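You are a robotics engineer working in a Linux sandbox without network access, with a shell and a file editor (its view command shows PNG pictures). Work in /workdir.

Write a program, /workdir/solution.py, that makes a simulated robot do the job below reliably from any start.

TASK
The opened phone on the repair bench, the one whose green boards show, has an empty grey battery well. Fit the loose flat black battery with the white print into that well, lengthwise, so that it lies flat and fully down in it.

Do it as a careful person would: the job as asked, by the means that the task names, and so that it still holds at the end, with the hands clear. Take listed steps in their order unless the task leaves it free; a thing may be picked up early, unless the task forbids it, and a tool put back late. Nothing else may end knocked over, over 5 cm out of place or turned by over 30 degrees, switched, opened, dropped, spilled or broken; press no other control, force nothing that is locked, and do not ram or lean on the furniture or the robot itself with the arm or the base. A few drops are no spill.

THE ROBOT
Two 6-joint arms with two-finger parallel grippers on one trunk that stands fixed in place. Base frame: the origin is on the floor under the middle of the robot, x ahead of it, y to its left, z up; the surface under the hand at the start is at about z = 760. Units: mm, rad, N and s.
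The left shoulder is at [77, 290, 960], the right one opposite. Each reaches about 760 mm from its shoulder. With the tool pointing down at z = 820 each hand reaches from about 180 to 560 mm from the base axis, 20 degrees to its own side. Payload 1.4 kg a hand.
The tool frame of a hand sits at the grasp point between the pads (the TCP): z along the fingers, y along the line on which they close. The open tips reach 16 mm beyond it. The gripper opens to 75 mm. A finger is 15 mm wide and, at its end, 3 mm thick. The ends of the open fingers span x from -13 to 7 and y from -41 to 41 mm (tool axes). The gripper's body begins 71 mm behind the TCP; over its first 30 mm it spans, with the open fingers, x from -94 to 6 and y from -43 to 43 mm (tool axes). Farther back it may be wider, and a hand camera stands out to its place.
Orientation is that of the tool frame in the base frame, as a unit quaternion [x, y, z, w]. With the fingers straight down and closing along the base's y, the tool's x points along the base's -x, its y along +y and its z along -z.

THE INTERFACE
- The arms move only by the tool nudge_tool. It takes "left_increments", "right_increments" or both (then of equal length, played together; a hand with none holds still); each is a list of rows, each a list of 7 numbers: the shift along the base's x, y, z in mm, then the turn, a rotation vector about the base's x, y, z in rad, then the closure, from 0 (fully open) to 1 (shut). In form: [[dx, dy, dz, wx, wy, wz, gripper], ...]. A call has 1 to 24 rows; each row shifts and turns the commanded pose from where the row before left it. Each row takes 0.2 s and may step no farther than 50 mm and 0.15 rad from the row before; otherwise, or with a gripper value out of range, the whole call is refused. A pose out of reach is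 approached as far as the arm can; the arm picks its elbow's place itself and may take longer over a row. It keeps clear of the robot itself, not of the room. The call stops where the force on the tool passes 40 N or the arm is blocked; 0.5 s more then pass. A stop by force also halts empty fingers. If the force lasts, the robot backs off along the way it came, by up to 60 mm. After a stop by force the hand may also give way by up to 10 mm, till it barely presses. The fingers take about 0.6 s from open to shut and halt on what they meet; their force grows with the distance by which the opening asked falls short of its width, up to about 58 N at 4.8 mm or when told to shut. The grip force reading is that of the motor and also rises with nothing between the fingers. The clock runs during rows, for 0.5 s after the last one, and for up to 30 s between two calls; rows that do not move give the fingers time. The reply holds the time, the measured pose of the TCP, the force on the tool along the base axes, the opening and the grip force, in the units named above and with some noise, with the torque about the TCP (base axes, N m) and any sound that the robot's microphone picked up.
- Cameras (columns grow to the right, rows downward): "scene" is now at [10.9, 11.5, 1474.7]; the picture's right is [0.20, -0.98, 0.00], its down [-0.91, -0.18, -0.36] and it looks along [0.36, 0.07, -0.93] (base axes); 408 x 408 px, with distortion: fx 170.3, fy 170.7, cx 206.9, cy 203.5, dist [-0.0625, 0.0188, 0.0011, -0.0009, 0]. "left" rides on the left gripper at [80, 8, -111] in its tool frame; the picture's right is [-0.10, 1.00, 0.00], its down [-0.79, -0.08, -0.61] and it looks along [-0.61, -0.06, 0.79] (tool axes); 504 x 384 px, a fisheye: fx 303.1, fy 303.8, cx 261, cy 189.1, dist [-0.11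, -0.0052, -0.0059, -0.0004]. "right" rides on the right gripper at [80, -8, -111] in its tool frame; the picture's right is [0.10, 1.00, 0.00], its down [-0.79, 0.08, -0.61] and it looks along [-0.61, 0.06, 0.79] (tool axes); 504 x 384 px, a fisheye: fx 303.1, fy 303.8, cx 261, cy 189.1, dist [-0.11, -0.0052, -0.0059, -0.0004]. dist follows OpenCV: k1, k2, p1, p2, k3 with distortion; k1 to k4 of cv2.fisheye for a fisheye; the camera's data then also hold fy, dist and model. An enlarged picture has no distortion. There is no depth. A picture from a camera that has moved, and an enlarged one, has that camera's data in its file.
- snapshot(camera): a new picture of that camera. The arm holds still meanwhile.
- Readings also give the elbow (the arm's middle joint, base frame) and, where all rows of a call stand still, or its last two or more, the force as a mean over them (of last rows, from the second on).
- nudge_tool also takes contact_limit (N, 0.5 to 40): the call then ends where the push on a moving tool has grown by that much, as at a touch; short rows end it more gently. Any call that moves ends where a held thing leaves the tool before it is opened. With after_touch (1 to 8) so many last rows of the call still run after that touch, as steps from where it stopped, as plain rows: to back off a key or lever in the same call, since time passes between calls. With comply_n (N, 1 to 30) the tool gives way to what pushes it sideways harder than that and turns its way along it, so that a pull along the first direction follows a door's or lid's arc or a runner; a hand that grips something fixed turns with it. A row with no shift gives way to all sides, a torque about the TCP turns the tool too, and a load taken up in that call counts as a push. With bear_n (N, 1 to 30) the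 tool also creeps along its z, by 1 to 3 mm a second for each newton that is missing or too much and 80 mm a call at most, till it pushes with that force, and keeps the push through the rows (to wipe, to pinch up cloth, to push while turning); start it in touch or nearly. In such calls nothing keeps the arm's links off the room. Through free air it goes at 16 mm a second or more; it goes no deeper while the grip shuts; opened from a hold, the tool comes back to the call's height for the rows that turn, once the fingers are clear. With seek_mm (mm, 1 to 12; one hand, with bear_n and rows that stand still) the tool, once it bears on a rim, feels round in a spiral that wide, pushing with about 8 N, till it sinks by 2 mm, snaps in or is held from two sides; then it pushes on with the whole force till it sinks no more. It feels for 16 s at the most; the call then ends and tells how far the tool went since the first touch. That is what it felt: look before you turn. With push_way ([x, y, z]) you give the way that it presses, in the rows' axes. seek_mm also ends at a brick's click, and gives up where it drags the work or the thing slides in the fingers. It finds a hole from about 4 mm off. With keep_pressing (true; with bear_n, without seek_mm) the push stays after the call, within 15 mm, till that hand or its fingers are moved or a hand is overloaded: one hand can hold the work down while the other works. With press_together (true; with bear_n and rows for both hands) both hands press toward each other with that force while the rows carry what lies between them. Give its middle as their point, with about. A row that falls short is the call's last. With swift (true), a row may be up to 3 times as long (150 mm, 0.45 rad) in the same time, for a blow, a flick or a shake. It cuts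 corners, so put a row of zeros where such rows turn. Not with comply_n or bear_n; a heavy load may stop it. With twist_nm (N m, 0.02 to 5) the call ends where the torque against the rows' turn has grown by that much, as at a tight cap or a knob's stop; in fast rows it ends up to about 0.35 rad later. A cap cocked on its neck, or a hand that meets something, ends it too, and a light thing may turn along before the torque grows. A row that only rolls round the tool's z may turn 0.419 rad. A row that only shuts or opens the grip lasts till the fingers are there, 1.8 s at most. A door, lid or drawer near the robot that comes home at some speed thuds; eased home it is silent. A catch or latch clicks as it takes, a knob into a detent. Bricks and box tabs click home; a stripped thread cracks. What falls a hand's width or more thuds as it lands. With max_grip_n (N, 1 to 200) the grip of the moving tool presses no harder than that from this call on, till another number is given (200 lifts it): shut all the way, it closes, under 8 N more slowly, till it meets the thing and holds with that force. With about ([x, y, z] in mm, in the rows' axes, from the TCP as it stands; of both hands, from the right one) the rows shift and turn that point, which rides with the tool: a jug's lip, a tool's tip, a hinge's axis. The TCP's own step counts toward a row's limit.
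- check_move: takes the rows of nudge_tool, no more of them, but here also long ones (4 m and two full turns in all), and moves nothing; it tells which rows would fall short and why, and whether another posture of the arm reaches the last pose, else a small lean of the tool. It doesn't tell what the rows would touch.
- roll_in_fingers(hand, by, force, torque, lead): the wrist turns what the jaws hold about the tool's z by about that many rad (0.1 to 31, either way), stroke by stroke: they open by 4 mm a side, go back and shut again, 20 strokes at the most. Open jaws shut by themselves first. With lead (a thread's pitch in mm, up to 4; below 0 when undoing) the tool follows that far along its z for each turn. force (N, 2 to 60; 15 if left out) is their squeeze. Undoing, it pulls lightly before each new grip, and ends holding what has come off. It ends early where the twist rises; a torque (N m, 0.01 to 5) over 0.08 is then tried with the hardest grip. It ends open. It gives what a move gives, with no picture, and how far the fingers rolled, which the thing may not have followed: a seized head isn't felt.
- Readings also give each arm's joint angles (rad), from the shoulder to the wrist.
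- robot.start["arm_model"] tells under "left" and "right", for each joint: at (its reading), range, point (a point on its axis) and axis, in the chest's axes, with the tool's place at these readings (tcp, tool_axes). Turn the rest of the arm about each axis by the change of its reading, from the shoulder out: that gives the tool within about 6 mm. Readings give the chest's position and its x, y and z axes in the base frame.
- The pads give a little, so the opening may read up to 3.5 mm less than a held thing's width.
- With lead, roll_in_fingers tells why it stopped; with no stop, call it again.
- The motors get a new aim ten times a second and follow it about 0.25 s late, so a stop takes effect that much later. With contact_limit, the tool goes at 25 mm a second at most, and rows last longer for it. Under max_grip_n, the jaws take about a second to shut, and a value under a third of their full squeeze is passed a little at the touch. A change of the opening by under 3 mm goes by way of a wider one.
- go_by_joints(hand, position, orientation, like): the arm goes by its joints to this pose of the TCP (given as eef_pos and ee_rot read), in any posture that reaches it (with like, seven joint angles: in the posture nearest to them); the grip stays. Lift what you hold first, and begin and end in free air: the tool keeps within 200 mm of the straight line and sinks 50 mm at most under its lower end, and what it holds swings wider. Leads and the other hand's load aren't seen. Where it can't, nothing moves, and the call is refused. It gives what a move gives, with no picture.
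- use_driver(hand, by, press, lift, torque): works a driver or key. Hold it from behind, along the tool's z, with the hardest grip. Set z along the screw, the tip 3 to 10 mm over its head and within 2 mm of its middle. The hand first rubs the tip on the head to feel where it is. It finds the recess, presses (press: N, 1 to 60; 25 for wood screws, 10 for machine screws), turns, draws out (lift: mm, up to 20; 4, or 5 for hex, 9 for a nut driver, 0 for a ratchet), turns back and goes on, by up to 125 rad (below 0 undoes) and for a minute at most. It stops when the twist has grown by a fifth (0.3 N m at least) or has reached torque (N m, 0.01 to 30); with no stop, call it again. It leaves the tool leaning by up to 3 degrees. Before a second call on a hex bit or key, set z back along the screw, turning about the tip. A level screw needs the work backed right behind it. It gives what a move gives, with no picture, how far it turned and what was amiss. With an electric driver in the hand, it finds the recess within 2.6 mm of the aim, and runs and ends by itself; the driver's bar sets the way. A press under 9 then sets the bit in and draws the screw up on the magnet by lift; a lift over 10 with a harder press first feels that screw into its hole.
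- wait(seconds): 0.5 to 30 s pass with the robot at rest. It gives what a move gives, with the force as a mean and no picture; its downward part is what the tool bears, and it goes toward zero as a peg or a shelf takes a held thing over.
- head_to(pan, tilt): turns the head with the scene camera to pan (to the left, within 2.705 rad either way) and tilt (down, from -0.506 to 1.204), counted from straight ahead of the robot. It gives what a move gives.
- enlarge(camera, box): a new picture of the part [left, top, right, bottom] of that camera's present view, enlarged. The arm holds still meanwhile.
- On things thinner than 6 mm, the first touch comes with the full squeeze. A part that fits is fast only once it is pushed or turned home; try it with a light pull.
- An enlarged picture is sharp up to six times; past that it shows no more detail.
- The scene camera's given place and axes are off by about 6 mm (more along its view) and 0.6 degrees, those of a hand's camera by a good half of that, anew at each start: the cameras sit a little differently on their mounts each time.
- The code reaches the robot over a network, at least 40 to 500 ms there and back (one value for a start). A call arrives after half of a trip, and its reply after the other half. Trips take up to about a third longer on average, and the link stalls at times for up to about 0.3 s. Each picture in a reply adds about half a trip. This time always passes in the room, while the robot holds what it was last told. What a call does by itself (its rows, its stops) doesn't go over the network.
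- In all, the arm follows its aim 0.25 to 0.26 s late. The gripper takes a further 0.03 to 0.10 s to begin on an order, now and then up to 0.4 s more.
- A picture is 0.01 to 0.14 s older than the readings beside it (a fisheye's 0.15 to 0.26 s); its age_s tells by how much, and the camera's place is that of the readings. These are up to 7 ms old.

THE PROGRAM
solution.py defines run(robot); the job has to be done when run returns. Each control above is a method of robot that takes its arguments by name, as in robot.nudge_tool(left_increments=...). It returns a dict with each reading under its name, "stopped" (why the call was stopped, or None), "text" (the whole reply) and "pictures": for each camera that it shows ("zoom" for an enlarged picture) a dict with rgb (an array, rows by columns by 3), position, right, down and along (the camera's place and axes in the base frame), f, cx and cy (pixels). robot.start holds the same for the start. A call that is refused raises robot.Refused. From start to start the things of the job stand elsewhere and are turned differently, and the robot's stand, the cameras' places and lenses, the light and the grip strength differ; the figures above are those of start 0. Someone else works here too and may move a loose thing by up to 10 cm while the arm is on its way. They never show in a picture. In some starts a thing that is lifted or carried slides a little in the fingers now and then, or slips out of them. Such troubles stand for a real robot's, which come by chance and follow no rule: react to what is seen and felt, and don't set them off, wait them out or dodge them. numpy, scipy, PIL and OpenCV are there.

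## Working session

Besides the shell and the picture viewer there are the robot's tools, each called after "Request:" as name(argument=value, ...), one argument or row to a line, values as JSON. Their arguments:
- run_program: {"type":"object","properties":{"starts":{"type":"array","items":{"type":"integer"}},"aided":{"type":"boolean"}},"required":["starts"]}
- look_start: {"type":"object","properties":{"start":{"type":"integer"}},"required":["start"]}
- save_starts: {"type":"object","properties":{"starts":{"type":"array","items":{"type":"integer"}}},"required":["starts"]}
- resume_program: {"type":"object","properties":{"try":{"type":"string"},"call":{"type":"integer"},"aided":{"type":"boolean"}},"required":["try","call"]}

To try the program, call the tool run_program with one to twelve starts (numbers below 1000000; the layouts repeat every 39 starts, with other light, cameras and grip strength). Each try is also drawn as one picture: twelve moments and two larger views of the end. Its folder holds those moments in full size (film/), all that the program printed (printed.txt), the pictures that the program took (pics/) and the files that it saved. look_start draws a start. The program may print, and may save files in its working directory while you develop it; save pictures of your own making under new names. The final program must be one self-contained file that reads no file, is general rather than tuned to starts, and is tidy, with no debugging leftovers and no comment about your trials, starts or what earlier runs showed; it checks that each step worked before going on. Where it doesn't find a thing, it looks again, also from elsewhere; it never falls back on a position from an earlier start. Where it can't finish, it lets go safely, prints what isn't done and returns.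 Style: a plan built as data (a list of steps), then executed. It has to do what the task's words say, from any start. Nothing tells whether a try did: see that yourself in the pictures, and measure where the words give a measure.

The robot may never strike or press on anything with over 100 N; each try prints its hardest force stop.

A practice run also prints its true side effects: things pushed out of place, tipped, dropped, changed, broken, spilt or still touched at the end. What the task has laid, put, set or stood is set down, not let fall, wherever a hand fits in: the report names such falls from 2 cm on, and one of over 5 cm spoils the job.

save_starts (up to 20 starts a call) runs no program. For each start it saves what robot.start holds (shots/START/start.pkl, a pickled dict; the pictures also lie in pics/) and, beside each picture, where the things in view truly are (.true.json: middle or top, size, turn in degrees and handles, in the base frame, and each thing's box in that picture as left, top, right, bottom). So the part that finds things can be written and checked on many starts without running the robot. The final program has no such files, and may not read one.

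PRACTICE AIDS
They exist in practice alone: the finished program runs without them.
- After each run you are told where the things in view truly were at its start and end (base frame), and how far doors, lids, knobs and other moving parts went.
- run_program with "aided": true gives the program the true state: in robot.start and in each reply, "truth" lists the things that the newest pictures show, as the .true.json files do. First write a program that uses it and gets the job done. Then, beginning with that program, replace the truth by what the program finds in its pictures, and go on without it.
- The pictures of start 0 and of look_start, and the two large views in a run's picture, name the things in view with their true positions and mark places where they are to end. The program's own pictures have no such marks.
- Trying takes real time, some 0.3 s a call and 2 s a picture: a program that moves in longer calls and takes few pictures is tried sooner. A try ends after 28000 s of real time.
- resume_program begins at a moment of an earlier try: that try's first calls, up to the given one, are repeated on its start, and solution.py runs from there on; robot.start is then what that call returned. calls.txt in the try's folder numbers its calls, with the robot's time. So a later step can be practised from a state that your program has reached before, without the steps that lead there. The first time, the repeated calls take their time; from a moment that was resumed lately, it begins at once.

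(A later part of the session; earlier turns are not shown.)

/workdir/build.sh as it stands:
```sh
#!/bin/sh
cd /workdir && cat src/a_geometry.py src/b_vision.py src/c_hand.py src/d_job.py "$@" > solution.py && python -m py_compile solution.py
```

Request:
run_program(
  starts=[132,136,144,146,149,152,155,130,135,119],
)

```text
start 132: the program ran to its end; ended at 211 s after 153 calls; force stops 0; side effects: none; picture: runs/021_start132/film.png
truly, at the start (base frame, mm): fitted battery middle [461.0, -107.0, 762.0], turned 7.0 degrees; phone battery well top [409.0, 101.0, 762.0], turned 135.0 degrees; opened phone middle [417.0, 92.0, 763.0], turned 135.0 degrees; flux tin lid middle [378.0, 350.0, 776.0], turned 135.0 degrees; flux tin middle [378.0, 350.0, 768.0], turned 135.0 degrees; steel parts dish middle [516.0, 198.0, 768.0], turned 135.0 degrees; nylon spudger middle [465.0, 351.0, 762.0], turned 137.0 degrees; straight tweezers leg middle [572.0, 243.0, 764.0], turned to -0.0 degrees (shut 0.0, open 2.0); straight tweezers middle [564.0, 252.0, 761.0], turned 133.0 degrees; SIM card tray middle [544.0, 331.0, 764.0], turned 136.0 degrees; opening pick middle [484.0, 399.0, 763.0], turned -175.0 degrees; SIM card tray middle [567.0, 342.0, 764.0], turned 138.0 degrees; speaker module middle [429.0, 450.0, 765.0], turned 125.0 degrees; opening pick middle [531.0, 402.0, 763.0], turned 135.0 degrees; yellow screen cloth middle [618.0, 105.0, 761.0]; SIM card tray middle [587.0, 357.0, 764.0], turned 124.0 degrees
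truly, at the end (base frame, mm): fitted battery middle [410.0, 100.0, 764.0], turned -45.0 degrees; phone battery well top [409.0, 100.0, 762.0], turned 135.0 degrees; flux tin lid middle [378.0, 350.0, 776.0], turned 135.0 degrees; glass dish middle [283.0, 481.0, 775.0], turned 135.0 degrees; flux tin middle [378.0, 350.0, 768.0], turned 135.0 degrees; battery tester middle [194.0, 548.0, 767.0], turned 135.0 degrees; speaker module middle [429.0, 450.0, 765.0], turned 125.0 degrees; suction cup middle [385.0, 523.0, 781.0], turned 165.0 degrees; nylon spudger middle [465.0, 351.0, 762.0], turned 137.0 degrees; camera module middle [457.0, 466.0, 765.0], turned 155.0 degrees; opening pick middle [484.0, 399.0, 763.0], turned -175.0 degrees; opening pick middle [531.0, 402.0, 763.0], turned 135.0 degrees; green bottle cap middle [528.0, 458.0, 766.0], turned 135.0 degrees; SIM card tray middle [544.0, 331.0, 764.0], turned 136.0 degrees; solder reel middle [71.0, 608.0, 772.0], turned 135.0 degrees; dark parts pot middle [404.0, 647.0, 778.0], turned 135.0 degrees
truly, parts that move: straight tweezers leg turns from 0 (shut) to 2 (open) degrees: -0 at the start, -0 to -0 on the way, -0 at the end; battery test button slides from 0 (shut) to 2 (open) mm: -0 at the start, -0 to -0 on the way, -0 at the end; peg jaw turns from 0 (shut) to 24 (open) degrees: -0 at the start, -0 to -0 on the way, -0 at the end
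Could not pick up the battery: the battery does not show where it was.
Could not pick up the battery with the other hand: stopped in row 5 (left hand): the held thing left the tool.
Done: the battery lies flat in the well.

start 136: the program ran to its end; ended at 193 s after 112 calls; force stops 0; side effects: none; picture: runs/021_start136/film.png
truly, at the start (base frame, mm): fitted battery middle [542.0, -146.0, 762.0], turned -135.0 degrees; phone battery well top [409.0, 101.0, 762.0], turned 135.0 degrees; opened phone middle [417.0, 92.0, 763.0], turned 135.0 degrees; steel parts dish middle [516.0, 198.0, 768.0], turned 135.0 degrees; flux tin lid middle [378.0, 350.0, 776.0], turned 135.0 degrees; flux tin middle [378.0, 350.0, 768.0], turned 135.0 degrees; nylon spudger middle [465.0, 351.0, 762.0], turned 137.0 degrees; straight tweezers leg middle [572.0, 243.0, 764.0], turned to -0.0 degrees (shut 0.0, open 2.0); straight tweezers middle [564.0, 252.0, 761.0], turned 133.0 degrees; SIM card tray middle [544.0, 331.0, 764.0], turned 136.0 degrees; opening pick middle [484.0, 399.0, 763.0], turned -175.0 degrees; yellow screen cloth middle [618.0, 105.0, 761.0]; SIM card tray middle [567.0, 342.0, 764.0], turned 138.0 degrees; opening pick middle [531.0, 402.0, 763.0], turned 135.0 degrees; speaker module middle [429.0, 450.0, 765.0], turned 125.0 degrees; SIM card tray middle [587.0, 357.0, 764.0], turned 124.0 degrees
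truly, at the end (base frame, mm): fitted battery middle [410.0, 100.0, 764.0], turned 135.0 degrees; phone battery well top [409.0, 100.0, 762.0], turned 135.0 degrees; flux tin lid middle [378.0, 350.0, 776.0], turned 135.0 degrees; glass dish middle [283.0, 481.0, 775.0], turned 135.0 degrees; flux tin middle [378.0, 350.0, 768.0], turned 135.0 degrees; speaker module middle [429.0, 450.0, 765.0], turned 125.0 degrees; battery tester middle [194.0, 548.0, 767.0], turned 135.0 degrees; suction cup middle [385.0, 523.0, 781.0], turned 165.0 degrees; nylon spudger middle [465.0, 351.0, 762.0], turned 137.0 degrees; camera module middle [457.0, 466.0, 765.0], turned 155.0 degrees; opening pick middle [484.0, 399.0, 763.0], turned -175.0 degrees; opening pick middle [531.0, 402.0, 763.0], turned 135.0 degrees; green bottle cap middle [528.0, 458.0, 766.0], turned 135.0 degrees; SIM card tray middle [544.0, 331.0, 764.0], turned 136.0 degrees; solder reel middle [71.0, 608.0, 772.0], turned 135.0 degrees; dark parts pot middle [404.0, 647.0, 778.0], turned 135.0 degrees
truly, parts that move: straight tweezers leg turns from 0 (shut) to 2 (open) degrees: -0 at the start, -0 to -0 on the way, -0 at the end; battery test button slides from 0 (shut) to 2 (open) mm: -0 at the start, -0 to -0 on the way, -0 at the end
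Done: the battery lies flat in the well.

start 144: the program ran to its end; ended at 118 s after 67 calls; force stops 0; side effects: none; picture: runs/021_start144/film.png
truly, at the start (base frame, mm): fitted battery middle [512.0, -156.0, 762.0], turned -49.0 degrees; phone battery well top [373.0, 65.0, 762.0], turned 135.0 degrees; opened phone middle [382.0, 57.0, 763.0], turned 135.0 degrees; steel parts dish middle [481.0, 163.0, 768.0], turned 135.0 degrees; flux tin lid middle [343.0, 315.0, 776.0], turned 135.0 degrees; flux tin middle [343.0, 315.0, 768.0], turned 135.0 degrees; nylon spudger middle [429.0, 316.0, 762.0], turned 137.0 degrees; straight tweezers leg middle [537.0, 208.0, 764.0], turned to -0.0 degrees (shut 0.0, open 2.0); straight tweezers middle [529.0, 216.0, 761.0], turned 133.0 degrees; inner cover middle [594.0, -255.0, 761.0], turned 135.0 degrees; SIM card tray middle [509.0, 296.0, 764.0], turned 136.0 degrees; opening pick middle [449.0, 363.0, 763.0], turned -175.0 degrees; yellow screen cloth middle [582.0, 70.0, 761.0]; SIM card tray middle [532.0, 307.0, 764.0], turned 138.0 degrees; speaker module middle [394.0, 415.0, 765.0], turned 125.0 degrees; opening pick middle [495.0, 367.0, 763.0], turned 135.0 degrees
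truly, at the end (base frame, mm): fitted battery middle [374.0, 64.0, 764.0], turned -45.0 degrees; phone battery well top [374.0, 65.0, 762.0], turned 135.0 degrees; glass dish middle [247.0, 445.0, 775.0], turned 135.0 degrees; flux tin lid middle [343.0, 315.0, 776.0], turned 135.0 degrees; flux tin middle [343.0, 315.0, 768.0], turned 135.0 degrees; suction cup middle [350.0, 487.0, 781.0], turned 165.0 degrees; speaker module middle [394.0, 415.0, 765.0], turned 125.0 degrees; battery tester middle [159.0, 513.0, 767.0], turned 135.0 degrees; camera module middle [421.0, 431.0, 765.0], turned 155.0 degrees; nylon spudger middle [429.0, 316.0, 762.0], turned 137.0 degrees; opening pick middle [449.0, 363.0, 763.0], turned -175.0 degrees; green bottle cap middle [493.0, 423.0, 766.0], turned 135.0 degrees; opening pick middle [495.0, 367.0, 763.0], turned 135.0 degrees; dark parts pot middle [368.0, 612.0, 778.0], turned 135.0 degrees; white cleaning brush middle [447.0, 571.0, 770.0], turned -117.0 degrees; blue flux brush middle [414.0, 594.0, 766.0], turned 140.0 degrees
truly, parts that move: straight tweezers leg turns from 0 (shut) to 2 (open) degrees: -0 at the start, -0 to -0 on the way, -0 at the end
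Done: the battery lies flat in the well.

start 146: the program ran to its end; ended at 134 s after 97 calls; force stops 0; side effects: none; picture: runs/021_start146/film.png
truly, at the start (base frame, mm): fitted battery middle [513.0, -148.0, 762.0], turned -51.0 degrees; phone battery well top [373.0, 65.0, 762.0], turned 135.0 degrees; opened phone middle [382.0, 57.0, 763.0], turned 135.0 degrees; flux tin lid middle [343.0, 315.0, 776.0], turned 135.0 degrees; flux tin middle [343.0, 315.0, 768.0], turned 135.0 degrees; steel parts dish middle [481.0, 163.0, 768.0], turned 135.0 degrees; nylon spudger middle [429.0, 316.0, 762.0], turned 137.0 degrees; straight tweezers leg middle [537.0, 208.0, 764.0], turned to -0.0 degrees (shut 0.0, open 2.0); straight tweezers middle [529.0, 216.0, 761.0], turned 133.0 degrees; inner cover middle [594.0, -255.0, 761.0], turned 135.0 degrees; SIM card tray middle [509.0, 296.0, 764.0], turned 136.0 degrees; opening pick middle [449.0, 363.0, 763.0], turned -175.0 degrees; yellow screen cloth middle [582.0, 70.0, 761.0]; glass dish middle [247.0, 445.0, 775.0], turned 135.0 degrees; speaker module middle [394.0, 415.0, 765.0], turned 125.0 degrees; SIM card tray middle [532.0, 307.0, 764.0], turned 138.0 degrees
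truly, at the end (base frame, mm): fitted battery middle [374.0, 65.0, 764.0], turned -45.0 degrees; phone battery well top [373.0, 65.0, 762.0], turned 135.0 degrees; glass dish middle [247.0, 445.0, 775.0], turned 135.0 degrees; flux tin lid middle [343.0, 315.0, 776.0], turned 135.0 degrees; flux tin middle [343.0, 315.0, 768.0], turned 135.0 degrees; suction cup middle [350.0, 487.0, 781.0], turned 165.0 degrees; speaker module middle [394.0, 415.0, 765.0], turned 125.0 degrees; battery tester middle [159.0, 513.0, 767.0], turned 135.0 degrees; camera module middle [421.0, 431.0, 765.0], turned 155.0 degrees; nylon spudger middle [429.0, 316.0, 762.0], turned 137.0 degrees; opening pick middle [449.0, 363.0, 763.0], turned -175.0 degrees; battery test button middle [161.0, 559.0, 775.0], slid to -0.0 (shut 0.0, open 2.0); green bottle cap middle [493.0, 423.0, 766.0], turned 135.0 degrees; opening pick middle [495.0, 367.0, 763.0], turned 135.0 degrees; dark parts pot middle [368.0, 612.0, 778.0], turned 135.0 degrees; white cleaning brush middle [447.0, 571.0, 770.0], turned -117.0 degrees
truly, parts that move: straight tweezers leg turns from 0 (shut) to 2 (open) degrees: -0 at the start, -0 to -0 on the way, -0 at the end; battery test button slides from 0 (shut) to 2 (open) mm: -0 at the start, -0 to -0 on the way, -0 at the end
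Could not carry the battery over the well: stopped in row 9 (right hand): the held thing left the tool.
Done: the battery lies flat in the well.

start 149: the program ran to its end; ended at 112 s after 73 calls; force stops 0; side effects: none; picture: runs/021_start149/film.png
truly, at the start (base frame, mm): fitted battery middle [543.0, -133.0, 762.0], turned -109.0 degrees; phone battery well top [373.0, 65.0, 762.0], turned 135.0 degrees; opened phone middle [382.0, 57.0, 763.0], turned 135.0 degrees; steel parts dish middle [481.0, 163.0, 768.0], turned 135.0 degrees; flux tin lid middle [343.0, 315.0, 776.0], turned 135.0 degrees; flux tin middle [343.0, 315.0, 768.0], turned 135.0 degrees; straight tweezers leg middle [537.0, 208.0, 764.0], turned to -0.0 degrees (shut 0.0, open 2.0); straight tweezers middle [529.0, 216.0, 761.0], turned 133.0 degrees; nylon spudger middle [429.0, 316.0, 762.0], turned 137.0 degrees; yellow screen cloth middle [582.0, 70.0, 761.0]; SIM card tray middle [509.0, 296.0, 764.0], turned 136.0 degrees; opening pick middle [449.0, 363.0, 763.0], turned -175.0 degrees; SIM card tray middle [532.0, 307.0, 764.0], turned 138.0 degrees; opening pick middle [495.0, 367.0, 763.0], turned 135.0 degrees; SIM card tray middle [551.0, 321.0, 764.0], turned 124.0 degrees; speaker module middle [394.0, 415.0, 765.0], turned 125.0 degrees
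truly, at the end (base frame, mm): fitted battery middle [374.0, 65.0, 764.0], turned 135.0 degrees; phone battery well top [373.0, 65.0, 762.0], turned 135.0 degrees; glass dish middle [247.0, 445.0, 775.0], turned 135.0 degrees; flux tin lid middle [343.0, 315.0, 776.0], turned 135.0 degrees; flux tin middle [343.0, 315.0, 768.0], turned 135.0 degrees; suction cup middle [350.0, 487.0, 781.0], turned 165.0 degrees; speaker module middle [394.0, 415.0, 765.0], turned 125.0 degrees; battery tester middle [159.0, 513.0, 767.0], turned 135.0 degrees; camera module middle [421.0, 431.0, 765.0], turned 155.0 degrees; nylon spudger middle [429.0, 316.0, 762.0], turned 137.0 degrees; opening pick middle [449.0, 363.0, 763.0], turned -175.0 degrees; opening pick middle [495.0, 367.0, 763.0], turned 135.0 degrees; green bottle cap middle [493.0, 423.0, 766.0], turned 135.0 degrees; dark parts pot middle [368.0, 612.0, 778.0], turned 135.0 degrees; white cleaning brush middle [447.0, 571.0, 770.0], turned -117.0 degrees; blue flux brush middle [414.0, 594.0, 766.0], turned 140.0 degrees
truly, parts that move: straight tweezers leg turns from 0 (shut) to 2 (open) degrees: -0 at the start, -0 to -0 on the way, -0 at the end
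Done: the battery lies flat in the well.

start 152: the program ran to its end; ended at 103 s after 73 calls; force stops 0; side effects: none; picture: runs/021_start152/film.png
truly, at the start (base frame, mm): fitted battery middle [511.0, -126.0, 762.0], turned 51.0 degrees; phone battery well top [373.0, 65.0, 762.0], turned 135.0 degrees; opened phone middle [382.0, 57.0, 763.0], turned 135.0 degrees; steel parts dish middle [481.0, 163.0, 768.0], turned 135.0 degrees; flux tin lid middle [343.0, 315.0, 776.0], turned 135.0 degrees; flux tin middle [343.0, 315.0, 768.0], turned 135.0 degrees; straight tweezers leg middle [537.0, 208.0, 764.0], turned to -0.0 degrees (shut 0.0, open 2.0); straight tweezers middle [529.0, 216.0, 761.0], turned 133.0 degrees; nylon spudger middle [429.0, 316.0, 762.0], turned 137.0 degrees; yellow screen cloth middle [582.0, 70.0, 761.0]; SIM card tray middle [509.0, 296.0, 764.0], turned 136.0 degrees; opening pick middle [449.0, 363.0, 763.0], turned -175.0 degrees; SIM card tray middle [532.0, 307.0, 764.0], turned 138.0 degrees; opening pick middle [495.0, 367.0, 763.0], turned 135.0 degrees; SIM card tray middle [551.0, 321.0, 764.0], turned 124.0 degrees; speaker module middle [394.0, 415.0, 765.0], turned 125.0 degrees
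truly, at the end (base frame, mm): fitted battery middle [374.0, 65.0, 764.0], turned -45.0 degrees; phone battery well top [373.0, 65.0, 762.0], turned 135.0 degrees; glass dish middle [247.0, 445.0, 775.0], turned 135.0 degrees; flux tin lid middle [343.0, 315.0, 776.0], turned 135.0 degrees; flux tin middle [343.0, 315.0, 768.0], turned 135.0 degrees; suction cup middle [350.0, 487.0, 781.0], turned 165.0 degrees; speaker module middle [394.0, 415.0, 765.0], turned 125.0 degrees; battery tester middle [159.0, 513.0, 767.0], turned 135.0 degrees; camera module middle [421.0, 431.0, 765.0], turned 155.0 degrees; nylon spudger middle [429.0, 316.0, 762.0], turned 137.0 degrees; opening pick middle [449.0, 363.0, 763.0], turned -175.0 degrees; opening pick middle [495.0, 367.0, 763.0], turned 135.0 degrees; green bottle cap middle [493.0, 423.0, 766.0], turned 135.0 degrees; dark parts pot middle [368.0, 612.0, 778.0], turned 135.0 degrees; white cleaning brush middle [447.0, 571.0, 770.0], turned -117.0 degrees; blue flux brush middle [414.0, 594.0, 766.0], turned 140.0 degrees
truly, parts that move: straight tweezers leg turns from 0 (shut) to 2 (open) degrees: -0 at the start, -0 to -0 on the way, -0 at the end
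Done: the battery lies flat in the well.

start 155: the program ran to its end; ended at 1884 s after 1333 calls; force stops 0; side effects: none; picture: runs/021_start155/film.png
truly, at the start (base frame, mm): fitted battery middle [527.0, -166.0, 762.0], turned -62.0 degrees; phone battery well top [409.0, 30.0, 762.0], turned 135.0 degrees; opened phone middle [417.0, 21.0, 763.0], turned 135.0 degrees; inner cover middle [629.0, -290.0, 761.0], turned 135.0 degrees; flux tin lid middle [378.0, 279.0, 776.0], turned 135.0 degrees; flux tin middle [378.0, 279.0, 768.0], turned 135.0 degrees; steel parts dish middle [516.0, 127.0, 768.0], turned 135.0 degrees; nylon spudger middle [465.0, 281.0, 762.0], turned 137.0 degrees; straight tweezers leg middle [572.0, 173.0, 764.0], turned to -0.0 degrees (shut 0.0, open 2.0); glass dish middle [283.0, 410.0, 775.0], turned 135.0 degrees; straight tweezers middle [564.0, 181.0, 761.0], turned 133.0 degrees; opening pick middle [484.0, 328.0, 763.0], turned -175.0 degrees; SIM card tray middle [544.0, 260.0, 764.0], turned 136.0 degrees; cracked screen glass middle [707.0, -106.0, 769.0], turned -134.0 degrees; speaker module middle [429.0, 380.0, 765.0], turned 125.0 degrees; cracked phone middle [707.0, -106.0, 764.0], turned -134.0 degrees
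truly, at the end (base frame, mm): fitted battery middle [399.0, 34.0, 764.0], turned -45.0 degrees; phone battery well top [398.0, 32.0, 762.0], turned 135.0 degrees; glass dish middle [283.0, 410.0, 775.0], turned 135.0 degrees; battery tester middle [194.0, 477.0, 767.0], turned 135.0 degrees; suction cup middle [385.0, 452.0, 781.0], turned 165.0 degrees; flux tin lid middle [378.0, 279.0, 776.0], turned 135.0 degrees; battery test button middle [197.0, 523.0, 775.0], slid to -0.0 (shut 0.0, open 2.0); flux tin middle [378.0, 279.0, 768.0], turned 135.0 degrees; speaker module middle [429.0, 380.0, 765.0], turned 125.0 degrees; camera module middle [457.0, 395.0, 765.0], turned 155.0 degrees; nylon spudger middle [465.0, 281.0, 762.0], turned 137.0 degrees; dark parts pot middle [404.0, 576.0, 778.0], turned 135.0 degrees; opening pick middle [484.0, 328.0, 763.0], turned -175.0 degrees; solder reel middle [71.0, 537.0, 772.0], turned 135.0 degrees; blue flux brush middle [449.0, 558.0, 766.0], turned 140.0 degrees; white cleaning brush middle [483.0, 536.0, 770.0], turned -117.0 degrees
truly, parts that move: straight tweezers leg turns from 0 (shut) to 2 (open) degrees: -0 at the start, -0 to -0 on the way, -0 at the end; battery test button slides from 0 (shut) to 2 (open) mm: -0 at the start, -0 to -0 on the way, -0 at the end
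Could not get the battery flat and fully down: the battery does not go down flat.
Could not get the battery flat and fully down: the battery does not go down flat.
Could not get the battery flat and fully down: the battery does not go down flat.
Could not get the battery flat and fully down: the battery does not go down flat.
Could not get the battery flat and fully down: the battery does not go down flat.
Could not get the battery flat and fully down: the battery does not go down flat.
Could not get the battery flat and fully down: the battery does not go down flat.
Could not get the battery flat and fully down: the battery does not go down flat.
Could not get the battery flat and fully down: the battery does not go down flat.
Could not get the battery flat and fully down: the battery does not go down flat.
Could not get the battery flat and fully down: the battery does not go down flat.
Could not get the battery flat and fully down: the battery does not go down flat.
Could not get the battery flat and fully down: the battery does not go down flat.
Could not get the battery flat and fully down: the battery does not go down flat.
Could not get the battery flat and fully down: the battery does not go down flat.
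Could not get the battery flat and fully down: the battery does not go down flat.
Could not get the battery flat and fully down: the battery does not go down flat.
Could not get the battery flat and fully down: the battery does not go down flat.
Could not get the battery flat and fully down: the battery does not go down flat.
Could not get the battery flat and fully down: the battery does not go down flat.
Not done: the battery is not fitted; could not get the battery flat and fully down.

start 130: the program ran to its end; ended at 248 s after 137 calls; force stops 0; side effects: none; picture: runs/021_start130/film.png
truly, at the start (base frame, mm): fitted battery middle [608.0, -100.0, 762.0], turned -47.0 degrees; phone battery well top [444.0, 65.0, 762.0], turned 135.0 degrees; opened phone middle [453.0, 57.0, 763.0], turned 135.0 degrees; flux tin lid middle [414.0, 315.0, 776.0], turned 135.0 degrees; flux tin middle [414.0, 315.0, 768.0], turned 135.0 degrees; steel parts dish middle [552.0, 163.0, 768.0], turned 135.0 degrees; nylon spudger middle [500.0, 316.0, 762.0], turned 137.0 degrees; glass dish middle [318.0, 445.0, 775.0], turned 135.0 degrees; inner cover middle [665.0, -255.0, 761.0], turned 135.0 degrees
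truly, at the end (base frame, mm): fitted battery middle [445.0, 65.0, 764.0], turned -45.0 degrees; phone battery well top [444.0, 65.0, 762.0], turned 135.0 degrees; glass dish middle [318.0, 445.0, 775.0], turned 135.0 degrees; battery tester middle [230.0, 513.0, 767.0], turned 135.0 degrees; flux tin lid middle [414.0, 315.0, 776.0], turned 135.0 degrees; flux tin middle [414.0, 315.0, 768.0], turned 135.0 degrees; suction cup middle [421.0, 487.0, 781.0], turned 165.0 degrees; speaker module middle [465.0, 415.0, 765.0], turned 125.0 degrees; camera module middle [492.0, 431.0, 765.0], turned 155.0 degrees; nylon spudger middle [500.0, 316.0, 762.0], turned 137.0 degrees; opening pick middle [520.0, 363.0, 763.0], turned -175.0 degrees; dark parts pot middle [439.0, 612.0, 778.0], turned 135.0 degrees; blue flux brush middle [484.0, 594.0, 766.0], turned 140.0 degrees; opening pick middle [566.0, 367.0, 763.0], turned 135.0 degrees; green bottle cap middle [564.0, 423.0, 766.0], turned 135.0 degrees; white cleaning brush middle [518.0, 571.0, 770.0], turned -117.0 degrees
truly, parts that move: battery test button slides from 0 (shut) to 2 (open) mm: -0 at the start, -0 to -0 on the way, -0 at the end; straight tweezers leg turns from 0 (shut) to 2 (open) degrees: -0 at the start, -0 to -0 on the way, -0 at the end
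Done: the battery lies flat in the well.

start 135: the program ran to its end; ended at 191 s after 137 calls; force stops 0; side effects: none; picture: runs/021_start135/film.png
truly, at the start (base frame, mm): fitted battery middle [566.0, -97.0, 762.0], turned -36.0 degrees; phone battery well top [338.0, 101.0, 762.0], turned 135.0 degrees; steel parts dish middle [445.0, 198.0, 768.0], turned 135.0 degrees; opened phone middle [346.0, 92.0, 763.0], turned 135.0 degrees; flux tin lid middle [308.0, 350.0, 776.0], turned 135.0 degrees; straight tweezers leg middle [501.0, 243.0, 764.0], turned to -0.0 degrees (shut 0.0, open 2.0); flux tin middle [308.0, 350.0, 768.0], turned 135.0 degrees; straight tweezers middle [494.0, 252.0, 761.0], turned 133.0 degrees; nylon spudger middle [394.0, 351.0, 762.0], turned 137.0 degrees; SIM card tray middle [474.0, 331.0, 764.0], turned 136.0 degrees; SIM card tray middle [496.0, 342.0, 764.0], turned 138.0 degrees; yellow screen cloth middle [547.0, 105.0, 761.0]; opening pick middle [414.0, 399.0, 763.0], turned -175.0 degrees; SIM card tray middle [516.0, 357.0, 764.0], turned 124.0 degrees; opening pick middle [460.0, 402.0, 763.0], turned 135.0 degrees; speaker module middle [359.0, 450.0, 765.0], turned 125.0 degrees
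truly, at the end (base frame, mm): fitted battery middle [342.0, 98.0, 764.0], turned 136.0 degrees; phone battery well top [341.0, 98.0, 762.0], turned 136.0 degrees; flux tin lid middle [308.0, 350.0, 776.0], turned 135.0 degrees; flux tin middle [308.0, 350.0, 768.0], turned 135.0 degrees; glass dish middle [212.0, 481.0, 775.0], turned 135.0 degrees; nylon spudger middle [394.0, 351.0, 762.0], turned 137.0 degrees; suction cup middle [315.0, 523.0, 781.0], turned 165.0 degrees; opening pick middle [414.0, 399.0, 763.0], turned -175.0 degrees; opening pick middle [460.0, 402.0, 763.0], turned 135.0 degrees; green bottle cap middle [458.0, 458.0, 766.0], turned 135.0 degrees; battery tester middle [124.0, 548.0, 767.0], turned 135.0 degrees; SIM card tray middle [474.0, 331.0, 764.0], turned 136.0 degrees; peg jaw middle [492.0, 436.0, 767.0], turned to -0.0 degrees (shut 0.0, open 24.0); green clamp peg middle [492.0, 441.0, 767.0], turned 177.0 degrees; white opening pick middle [470.0, 494.0, 763.0], turned 147.0 degrees; SIM card tray middle [496.0, 342.0, 764.0], turned 138.0 degrees
truly, parts that move: straight tweezers leg turns from 0 (shut) to 2 (open) degrees: -0 at the start, -0 to -0 on the way, -0 at the end; peg jaw turns from 0 (shut) to 24 (open) degrees: -0 at the start, -0 to -0 on the way, -0 at the end
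Could not carry the battery over the well: stopped in row 13 (right hand): the held thing left the tool.
Could not carry the battery over the well: stopped in row 14 (right hand): the held thing left the tool.
Done: the battery lies flat in the well.

start 119: the program ran to its end; ended at 129 s after 90 calls; force stops 0; side effects: phone was pushed out of place; picture: runs/021_start119/film.png
truly, at the start (base frame, mm): fitted battery middle [537.0, -100.0, 762.0], turned 138.0 degrees; phone battery well top [373.0, 65.0, 762.0], turned 135.0 degrees; opened phone middle [382.0, 57.0, 763.0], turned 135.0 degrees; steel parts dish middle [481.0, 163.0, 768.0], turned 135.0 degrees; flux tin lid middle [343.0, 315.0, 776.0], turned 135.0 degrees; flux tin middle [343.0, 315.0, 768.0], turned 135.0 degrees; straight tweezers leg middle [537.0, 208.0, 764.0], turned to -0.0 degrees (shut 0.0, open 2.0); straight tweezers middle [529.0, 216.0, 761.0], turned 133.0 degrees; nylon spudger middle [429.0, 316.0, 762.0], turned 137.0 degrees; inner cover middle [594.0, -255.0, 761.0], turned 135.0 degrees; yellow screen cloth middle [582.0, 70.0, 761.0]; SIM card tray middle [509.0, 296.0, 764.0], turned 136.0 degrees; opening pick middle [449.0, 363.0, 763.0], turned -175.0 degrees; SIM card tray middle [532.0, 307.0, 764.0], turned 138.0 degrees; opening pick middle [495.0, 367.0, 763.0], turned 135.0 degrees; SIM card tray middle [551.0, 321.0, 764.0], turned 124.0 degrees
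truly, at the end (base frame, mm): fitted battery middle [308.0, 136.0, 764.0], turned -58.0 degrees; phone battery well top [309.0, 135.0, 762.0], turned 122.0 degrees; glass dish middle [247.0, 445.0, 775.0], turned 135.0 degrees; flux tin lid middle [343.0, 315.0, 776.0], turned 135.0 degrees; flux tin middle [343.0, 315.0, 768.0], turned 135.0 degrees; suction cup middle [350.0, 487.0, 781.0], turned 165.0 degrees; speaker module middle [394.0, 415.0, 765.0], turned 125.0 degrees; battery tester middle [159.0, 513.0, 767.0], turned 135.0 degrees; camera module middle [421.0, 431.0, 765.0], turned 155.0 degrees; nylon spudger middle [429.0, 316.0, 762.0], turned 137.0 degrees; opening pick middle [449.0, 363.0, 763.0], turned -175.0 degrees; green bottle cap middle [493.0, 423.0, 766.0], turned 135.0 degrees; opening pick middle [495.0, 367.0, 763.0], turned 135.0 degrees; dark parts pot middle [368.0, 612.0, 778.0], turned 135.0 degrees; white cleaning brush middle [447.0, 571.0, 770.0], turned -117.0 degrees; blue flux brush middle [414.0, 594.0, 766.0], turned 140.0 degrees
truly, parts that move: straight tweezers leg turns from 0 (shut) to 2 (open) degrees: -0 at the start, -0 to -0 on the way, -0 at the end; battery test button slides from 0 (shut) to 2 (open) mm: -0 at the start, -0 to -0 on the way, -0 at the end
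Done: the battery lies flat in the well.
```

View /workdir/runs/021_start119/film.png

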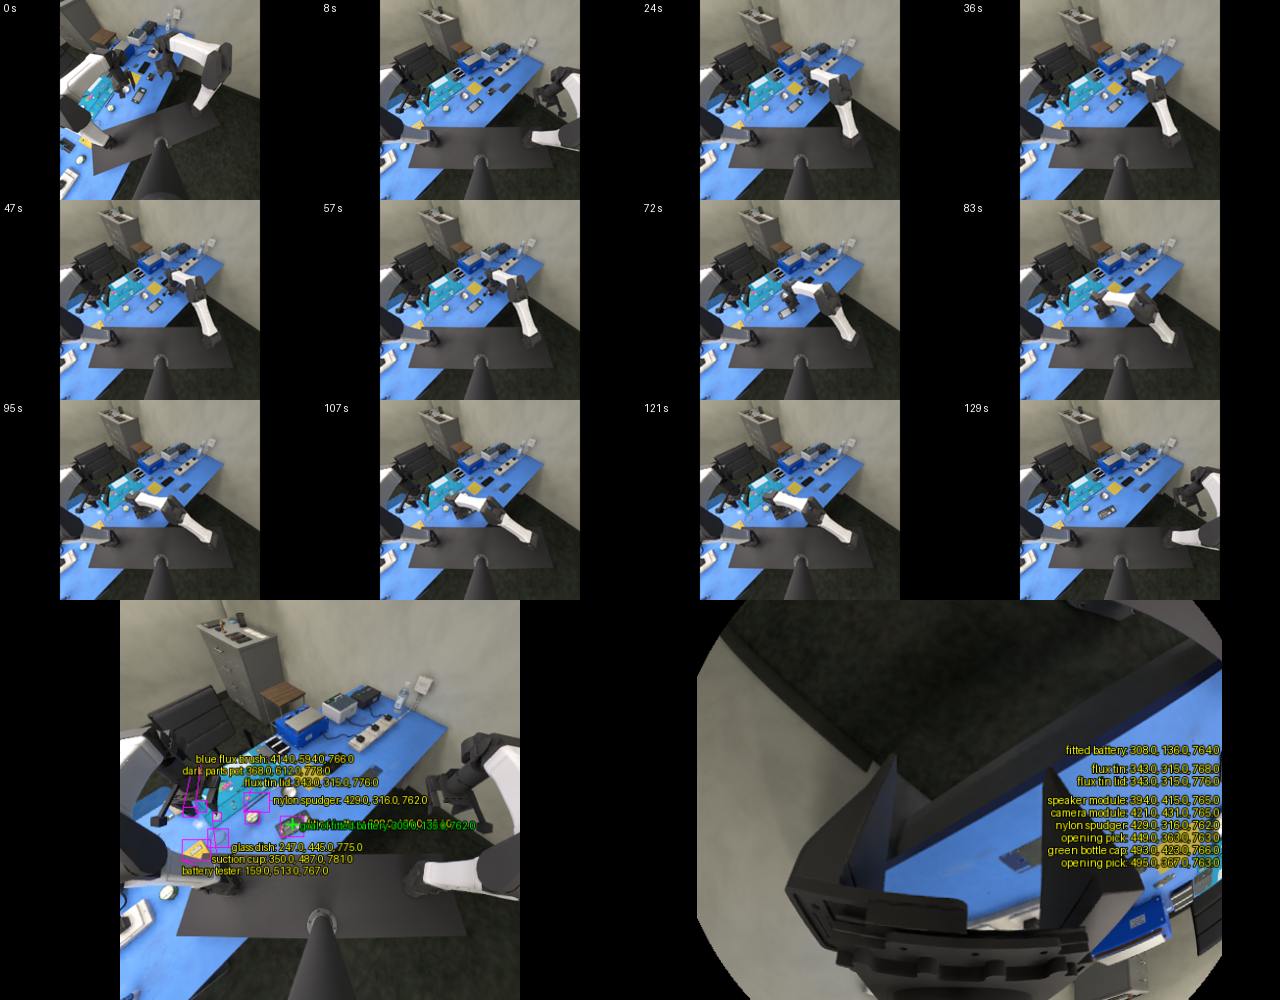

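View /workdir/runs/021_start155/film.png

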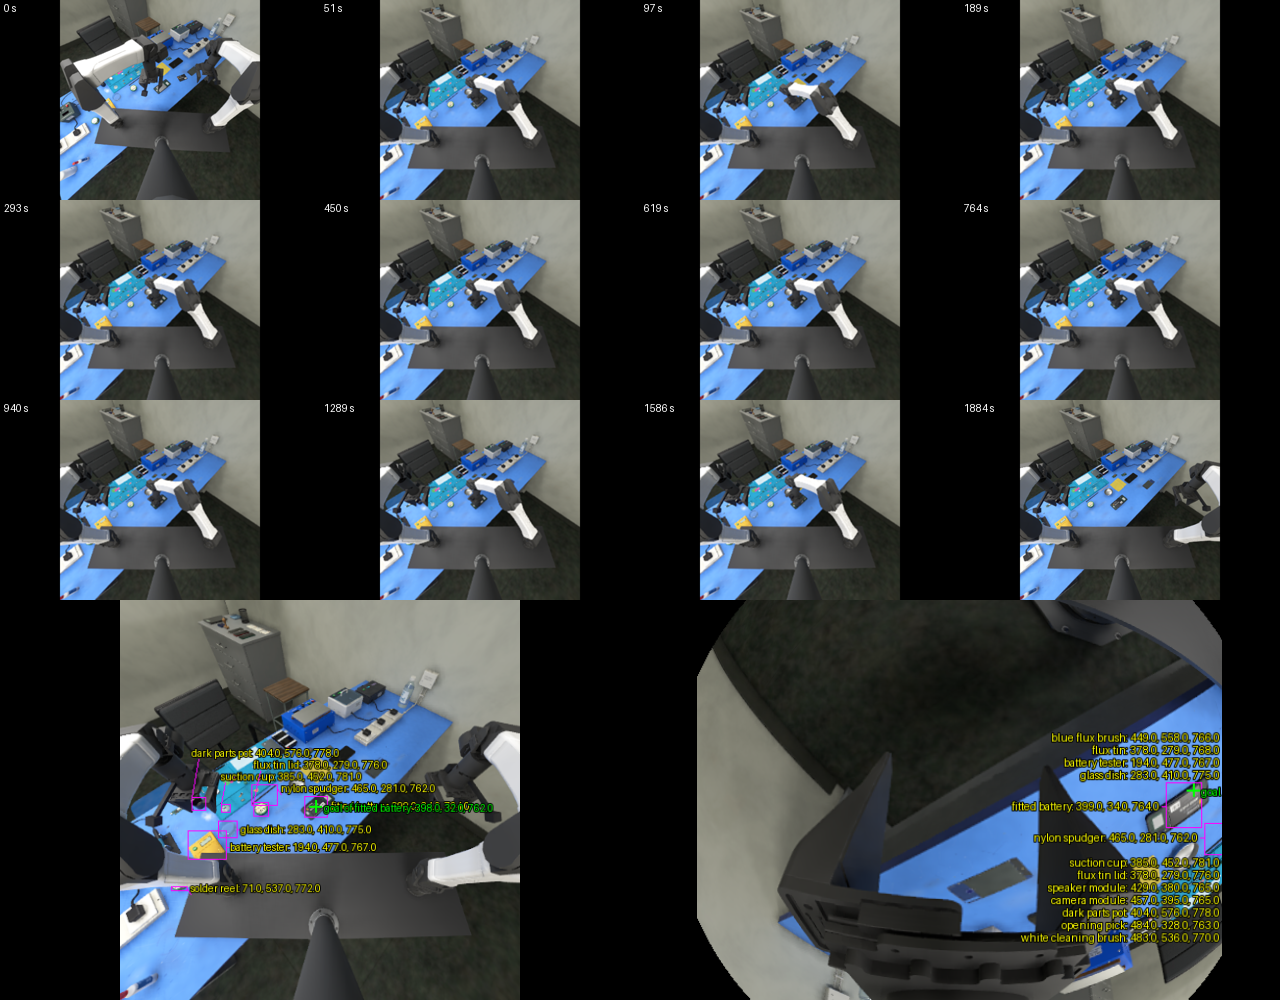

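```bash
cd /workdir && cut -c1-170 runs/021_start119/calls.txt | head -100; ls runs/021_start119 runs/021_start119/pics | head -120
```

```text
1 3.4 s nudge_tool
2 6.2 s nudge_tool
3 7.6 s head_to
4 7.9 s snapshot
5 8.2 s enlarge
6 17.8 s nudge_tool
7 19.0 s wait
8 19.2 s enlarge
9 20.9 s nudge_tool
10 22.1 s wait
11 22.3 s snapshot
12 24.0 s wait
13 24.2 s enlarge
14 26.9 s nudge_tool
15 28.2 s wait
16 29.4 s wait
17 29.7 s enlarge
18 31.0 s nudge_tool
19 32.3 s wait
20 33.5 s wait
21 33.7 s enlarge
22 35.5 s nudge_tool
23 36.7 s wait
24 37.0 s enlarge
25 39.1 s nudge_tool
26 40.4 s wait
27 40.6 s enlarge
28 42.8 s nudge_tool
29 44.0 s wait
30 44.2 s enlarge
31 46.4 s nudge_tool
32 47.7 s wait
33 47.9 s enlarge
34 51.6 s nudge_tool
35 52.8 s wait
36 53.0 s enlarge
37 55.8 s nudge_tool
38 57.0 s wait
39 58.2 s wait
40 59.5 s wait
41 59.7 s enlarge
42 66.3 s nudge_tool
43 68.4 s nudge_tool
44 69.6 s wait
45 69.8 s enlarge
46 72.0 s wait
47 72.2 s snapshot
48 73.8 s wait
49 74.0 s enlarge
50 75.6 s wait
51 75.8 s enlarge
52 77.9 s nudge_tool
53 79.1 s wait
54 79.4 s enlarge
55 81.4 s wait
56 81.6 s snapshot
57 83.1 s wait
58 83.4 s enlarge
59 85.0 s nudge_tool
60 86.3 s wait
61 86.5 s enlarge
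62 89.1 s nudge_tool
63 90.4 s wait
64 90.6 s enlarge
65 92.8 s nudge_tool
66 94.1 s wait
67 94.3 s enlarge
68 96.8 s nudge_tool
69 98.1 s wait
70 98.3 s enlarge
71 100.4 s wait
72 100.6 s enlarge
73 102.9 s nudge_tool
74 104.2 s wait
75 104.4 s enlarge
76 106.8 s nudge_tool
77 108.0 s wait
78 108.4 s enlarge
79 110.6 s nudge_tool
80 111.8 s wait
81 112.0 s enlarge
82 114.4 s nudge_tool
83 115.7 s nudge_tool
84 117.1 s nudge_tool
85 118.3 s wait
86 118.6 s enlarge
87 121.0 s nudge_tool
88 122.2 s wait
89 122.4 s enlarge
90 129.0 s nudge_tool
runs/021_start119:
calls.txt
film
film.png
pics
printed.txt
solution.py

runs/021_start119/pics:
000_left.json
000_left.png
000_right.json
000_right.png
000_scene.json
000_scene.png
005_scene.json
005_scene.png
006_zoom.json
006_zoom.png
010_zoom.json
010_zoom.png
013_right.json
013_right.png
016_zoom.json
016_zoom.png
021_zoom.json
021_zoom.png
025_zoom.json
025_zoom.png
029_zoom.json
029_zoom.png
032_zoom.json
032_zoom.png
036_zoom.json
036_zoom.png
040_zoom.json
040_zoom.png
044_zoom.json
044_zoom.png
050_zoom.json
050_zoom.png
055_zoom.json
055_zoom.png
058_right.json
058_right.png
060_zoom.json
060_zoom.png
062_zoom.json
062_zoom.png
066_zoom.json
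066_zoom.png
068_right.json
068_right.png
071_zoom.json
071_zoom.png
074_zoom.json
074_zoom.png
078_zoom.json
078_zoom.png
081_zoom.json
081_zoom.png
085_zoom.json
085_zoom.png
088_zoom.json
088_zoom.png
091_zoom.json
091_zoom.png
095_zoom.json
095_zoom.png
098_zoom.json
098_zoom.png
104_zoom.json
104_zoom.png
108_zoom.json
108_zoom.png
```

```bash
cd /workdir && ls runs/021_start119/film; cat mont.py; python mont.py /tmp/m.png 3 480 runs/021_start119/film/*57* runs/021_start119/film/*72* runs/021_start119/pics/0{50_zoom,55_zoom,58_right,60_zoom}.png; cp solution.py /tmp/sol_v1.py; ./build.sh src/dbg.py
```

```text
00_0s.png
01_8s.png
02_24s.png
03_36s.png
04_47s.png
05_57s.png
06_72s.png
07_83s.png
08_95s.png
09_107s.png
10_121s.png
11_129s.png
import sys,cv2,numpy as np
out=sys.argv[1];cols=int(sys.argv[2]);sz=int(sys.argv[3]);ims=[]
for f in sys.argv[4:]:
    im=cv2.imread(f);s=sz/max(im.shape[:2]);im=cv2.resize(im,None,fx=s,fy=s,interpolation=cv2.INTER_AREA if s<1 else cv2.INTER_CUBIC)
    cv2.putText(im,f.split('/')[-1][:-4],(3,14),0,0.45,(0,255,255),1)
    ims.append(im)
H=max(i.shape[0] for i in ims);W=max(i.shape[1] for i in ims)
ims=[cv2.copyMakeBorder(i,0,H-i.shape[0],0,W-i.shape[1],0) for i in ims]
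while len(ims)%cols: ims.append(np.zeros_like(ims[0]))
cv2.imwrite(out,np.vstack([np.hstack(ims[i:i+cols]) for i in range(0,len(ims),cols)]))
```

View /tmp/m.png

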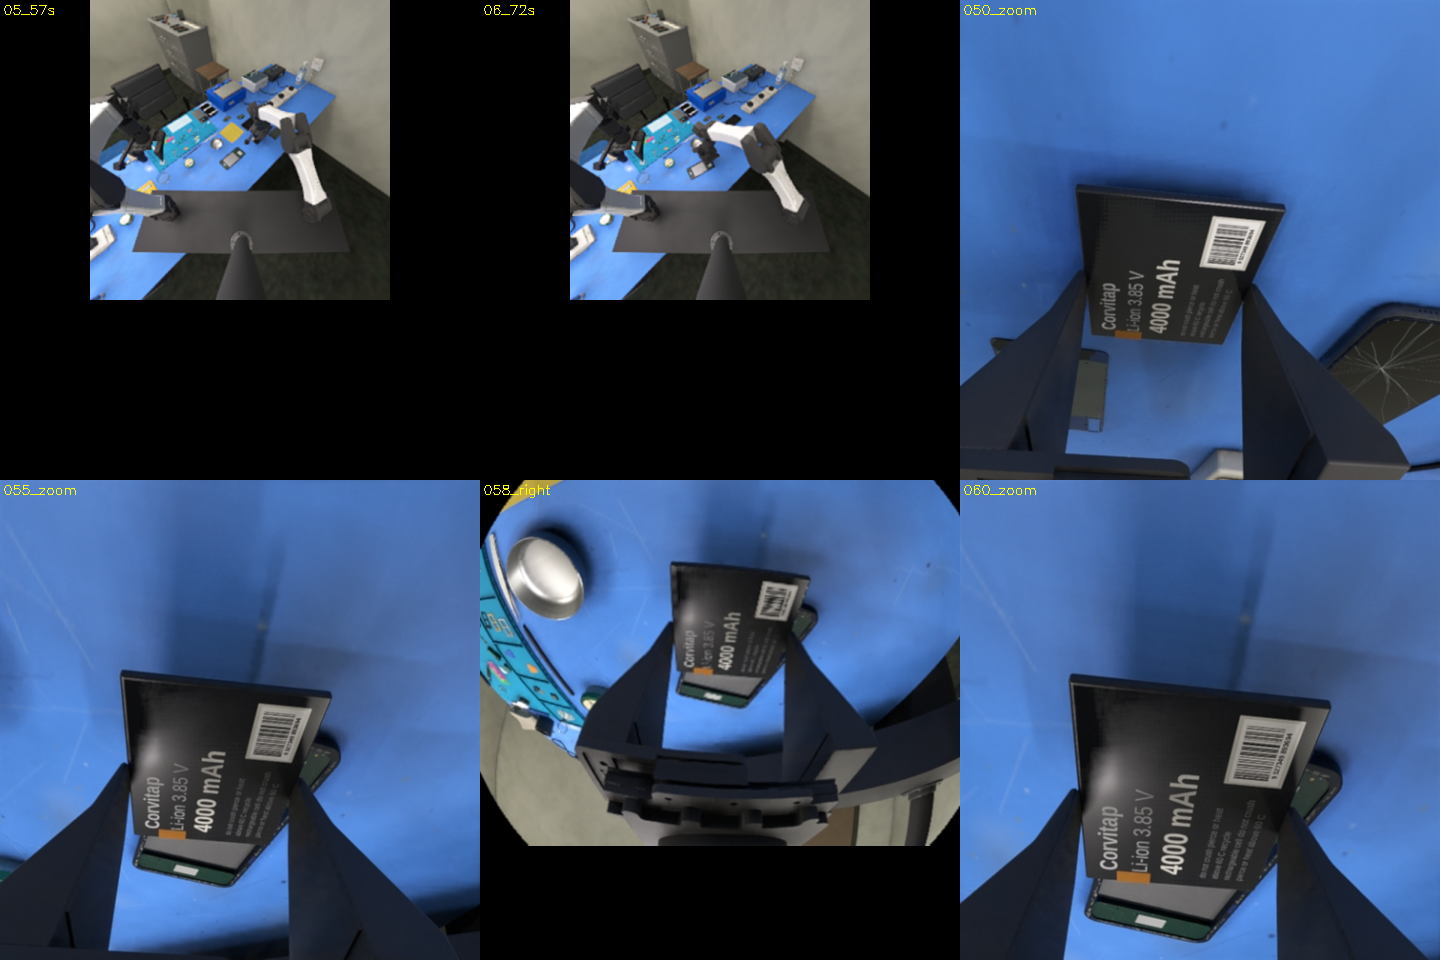

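```bash
cd /workdir && cat > src/few.py <<'E'
ROUNDS=2
E
./build.sh src/dbg.py src/few.py
```

```text
(no output)
```

Request:
run_program(
  starts=[119,155],
  aided=true,
)

```text
start 119: the program ran to its end; ended at 99 s after 66 calls; force stops 0; side effects: none; picture: runs/022_start119/film.png
truly, at the start (base frame, mm): fitted battery middle [537.0, -100.0, 762.0], turned 138.0 degrees; phone battery well top [373.0, 65.0, 762.0], turned 135.0 degrees; opened phone middle [382.0, 57.0, 763.0], turned 135.0 degrees; steel parts dish middle [481.0, 163.0, 768.0], turned 135.0 degrees; flux tin lid middle [343.0, 315.0, 776.0], turned 135.0 degrees; flux tin middle [343.0, 315.0, 768.0], turned 135.0 degrees; straight tweezers leg middle [537.0, 208.0, 764.0], turned to -0.0 degrees (shut 0.0, open 2.0); straight tweezers middle [529.0, 216.0, 761.0], turned 133.0 degrees; nylon spudger middle [429.0, 316.0, 762.0], turned 137.0 degrees; inner cover middle [594.0, -255.0, 761.0], turned 135.0 degrees; yellow screen cloth middle [582.0, 70.0, 761.0]; SIM card tray middle [509.0, 296.0, 764.0], turned 136.0 degrees; opening pick middle [449.0, 363.0, 763.0], turned -175.0 degrees; SIM card tray middle [532.0, 307.0, 764.0], turned 138.0 degrees; opening pick middle [495.0, 367.0, 763.0], turned 135.0 degrees; SIM card tray middle [551.0, 321.0, 764.0], turned 124.0 degrees
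truly, at the end (base frame, mm): fitted battery middle [369.0, 69.0, 764.0], turned -47.0 degrees; phone battery well top [370.0, 69.0, 762.0], turned 134.0 degrees; glass dish middle [247.0, 445.0, 775.0], turned 135.0 degrees; flux tin lid middle [343.0, 315.0, 776.0], turned 135.0 degrees; flux tin middle [343.0, 315.0, 768.0], turned 135.0 degrees; suction cup middle [350.0, 487.0, 781.0], turned 165.0 degrees; speaker module middle [394.0, 415.0, 765.0], turned 125.0 degrees; battery tester middle [159.0, 513.0, 767.0], turned 135.0 degrees; camera module middle [421.0, 431.0, 765.0], turned 155.0 degrees; nylon spudger middle [429.0, 316.0, 762.0], turned 137.0 degrees; opening pick middle [449.0, 363.0, 763.0], turned -175.0 degrees; green bottle cap middle [493.0, 423.0, 766.0], turned 135.0 degrees; opening pick middle [495.0, 367.0, 763.0], turned 135.0 degrees; dark parts pot middle [368.0, 612.0, 778.0], turned 135.0 degrees; white cleaning brush middle [447.0, 571.0, 770.0], turned -117.0 degrees; blue flux brush middle [414.0, 594.0, 766.0], turned 140.0 degrees
truly, parts that move: straight tweezers leg turns from 0 (shut) to 2 (open) degrees: -0 at the start, -0 to -0 on the way, -0 at the end; battery test button slides from 0 (shut) to 2 (open) mm: -0 at the start, -0 to -0 on the way, -0 at the end
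99s Done: the battery lies flat in the well.

start 155: the program ran to its end; ended at 138 s after 88 calls; force stops 0; side effects: none; picture: runs/022_start155/film.png
truly, at the start (base frame, mm): fitted battery middle [527.0, -166.0, 762.0], turned -62.0 degrees; phone battery well top [409.0, 30.0, 762.0], turned 135.0 degrees; opened phone middle [417.0, 21.0, 763.0], turned 135.0 degrees; inner cover middle [629.0, -290.0, 761.0], turned 135.0 degrees; flux tin lid middle [378.0, 279.0, 776.0], turned 135.0 degrees; flux tin middle [378.0, 279.0, 768.0], turned 135.0 degrees; steel parts dish middle [516.0, 127.0, 768.0], turned 135.0 degrees; nylon spudger middle [465.0, 281.0, 762.0], turned 137.0 degrees; straight tweezers leg middle [572.0, 173.0, 764.0], turned to -0.0 degrees (shut 0.0, open 2.0); glass dish middle [283.0, 410.0, 775.0], turned 135.0 degrees; straight tweezers middle [564.0, 181.0, 761.0], turned 133.0 degrees; opening pick middle [484.0, 328.0, 763.0], turned -175.0 degrees; SIM card tray middle [544.0, 260.0, 764.0], turned 136.0 degrees; cracked screen glass middle [707.0, -106.0, 769.0], turned -134.0 degrees; speaker module middle [429.0, 380.0, 765.0], turned 125.0 degrees; cracked phone middle [707.0, -106.0, 764.0], turned -134.0 degrees
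truly, at the end (base frame, mm): fitted battery middle [408.0, 30.0, 764.0], turned 135.0 degrees; phone battery well top [408.0, 30.0, 762.0], turned 135.0 degrees; glass dish middle [283.0, 410.0, 775.0], turned 135.0 degrees; battery tester middle [194.0, 477.0, 767.0], turned 135.0 degrees; suction cup middle [385.0, 452.0, 781.0], turned 165.0 degrees; flux tin lid middle [378.0, 279.0, 776.0], turned 135.0 degrees; battery test button middle [197.0, 523.0, 775.0], slid to -0.0 (shut 0.0, open 2.0); flux tin middle [378.0, 279.0, 768.0], turned 135.0 degrees; speaker module middle [429.0, 380.0, 765.0], turned 125.0 degrees; camera module middle [457.0, 395.0, 765.0], turned 155.0 degrees; nylon spudger middle [465.0, 281.0, 762.0], turned 137.0 degrees; dark parts pot middle [404.0, 576.0, 778.0], turned 135.0 degrees; opening pick middle [484.0, 328.0, 763.0], turned -175.0 degrees; solder reel middle [71.0, 537.0, 772.0], turned 135.0 degrees; blue flux brush middle [449.0, 558.0, 766.0], turned 140.0 degrees; white cleaning brush middle [483.0, 536.0, 770.0], turned -117.0 degrees
truly, parts that move: straight tweezers leg turns from 0 (shut) to 2 (open) degrees: -0 at the start, -0 to -0 on the way, -0 at the end; battery test button slides from 0 (shut) to 2 (open) mm: -0 at the start, -0 to -0 on the way, -0 at the end
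24s Could not pick up the battery: the battery has moved.
138s Done: the battery lies flat in the well.
```

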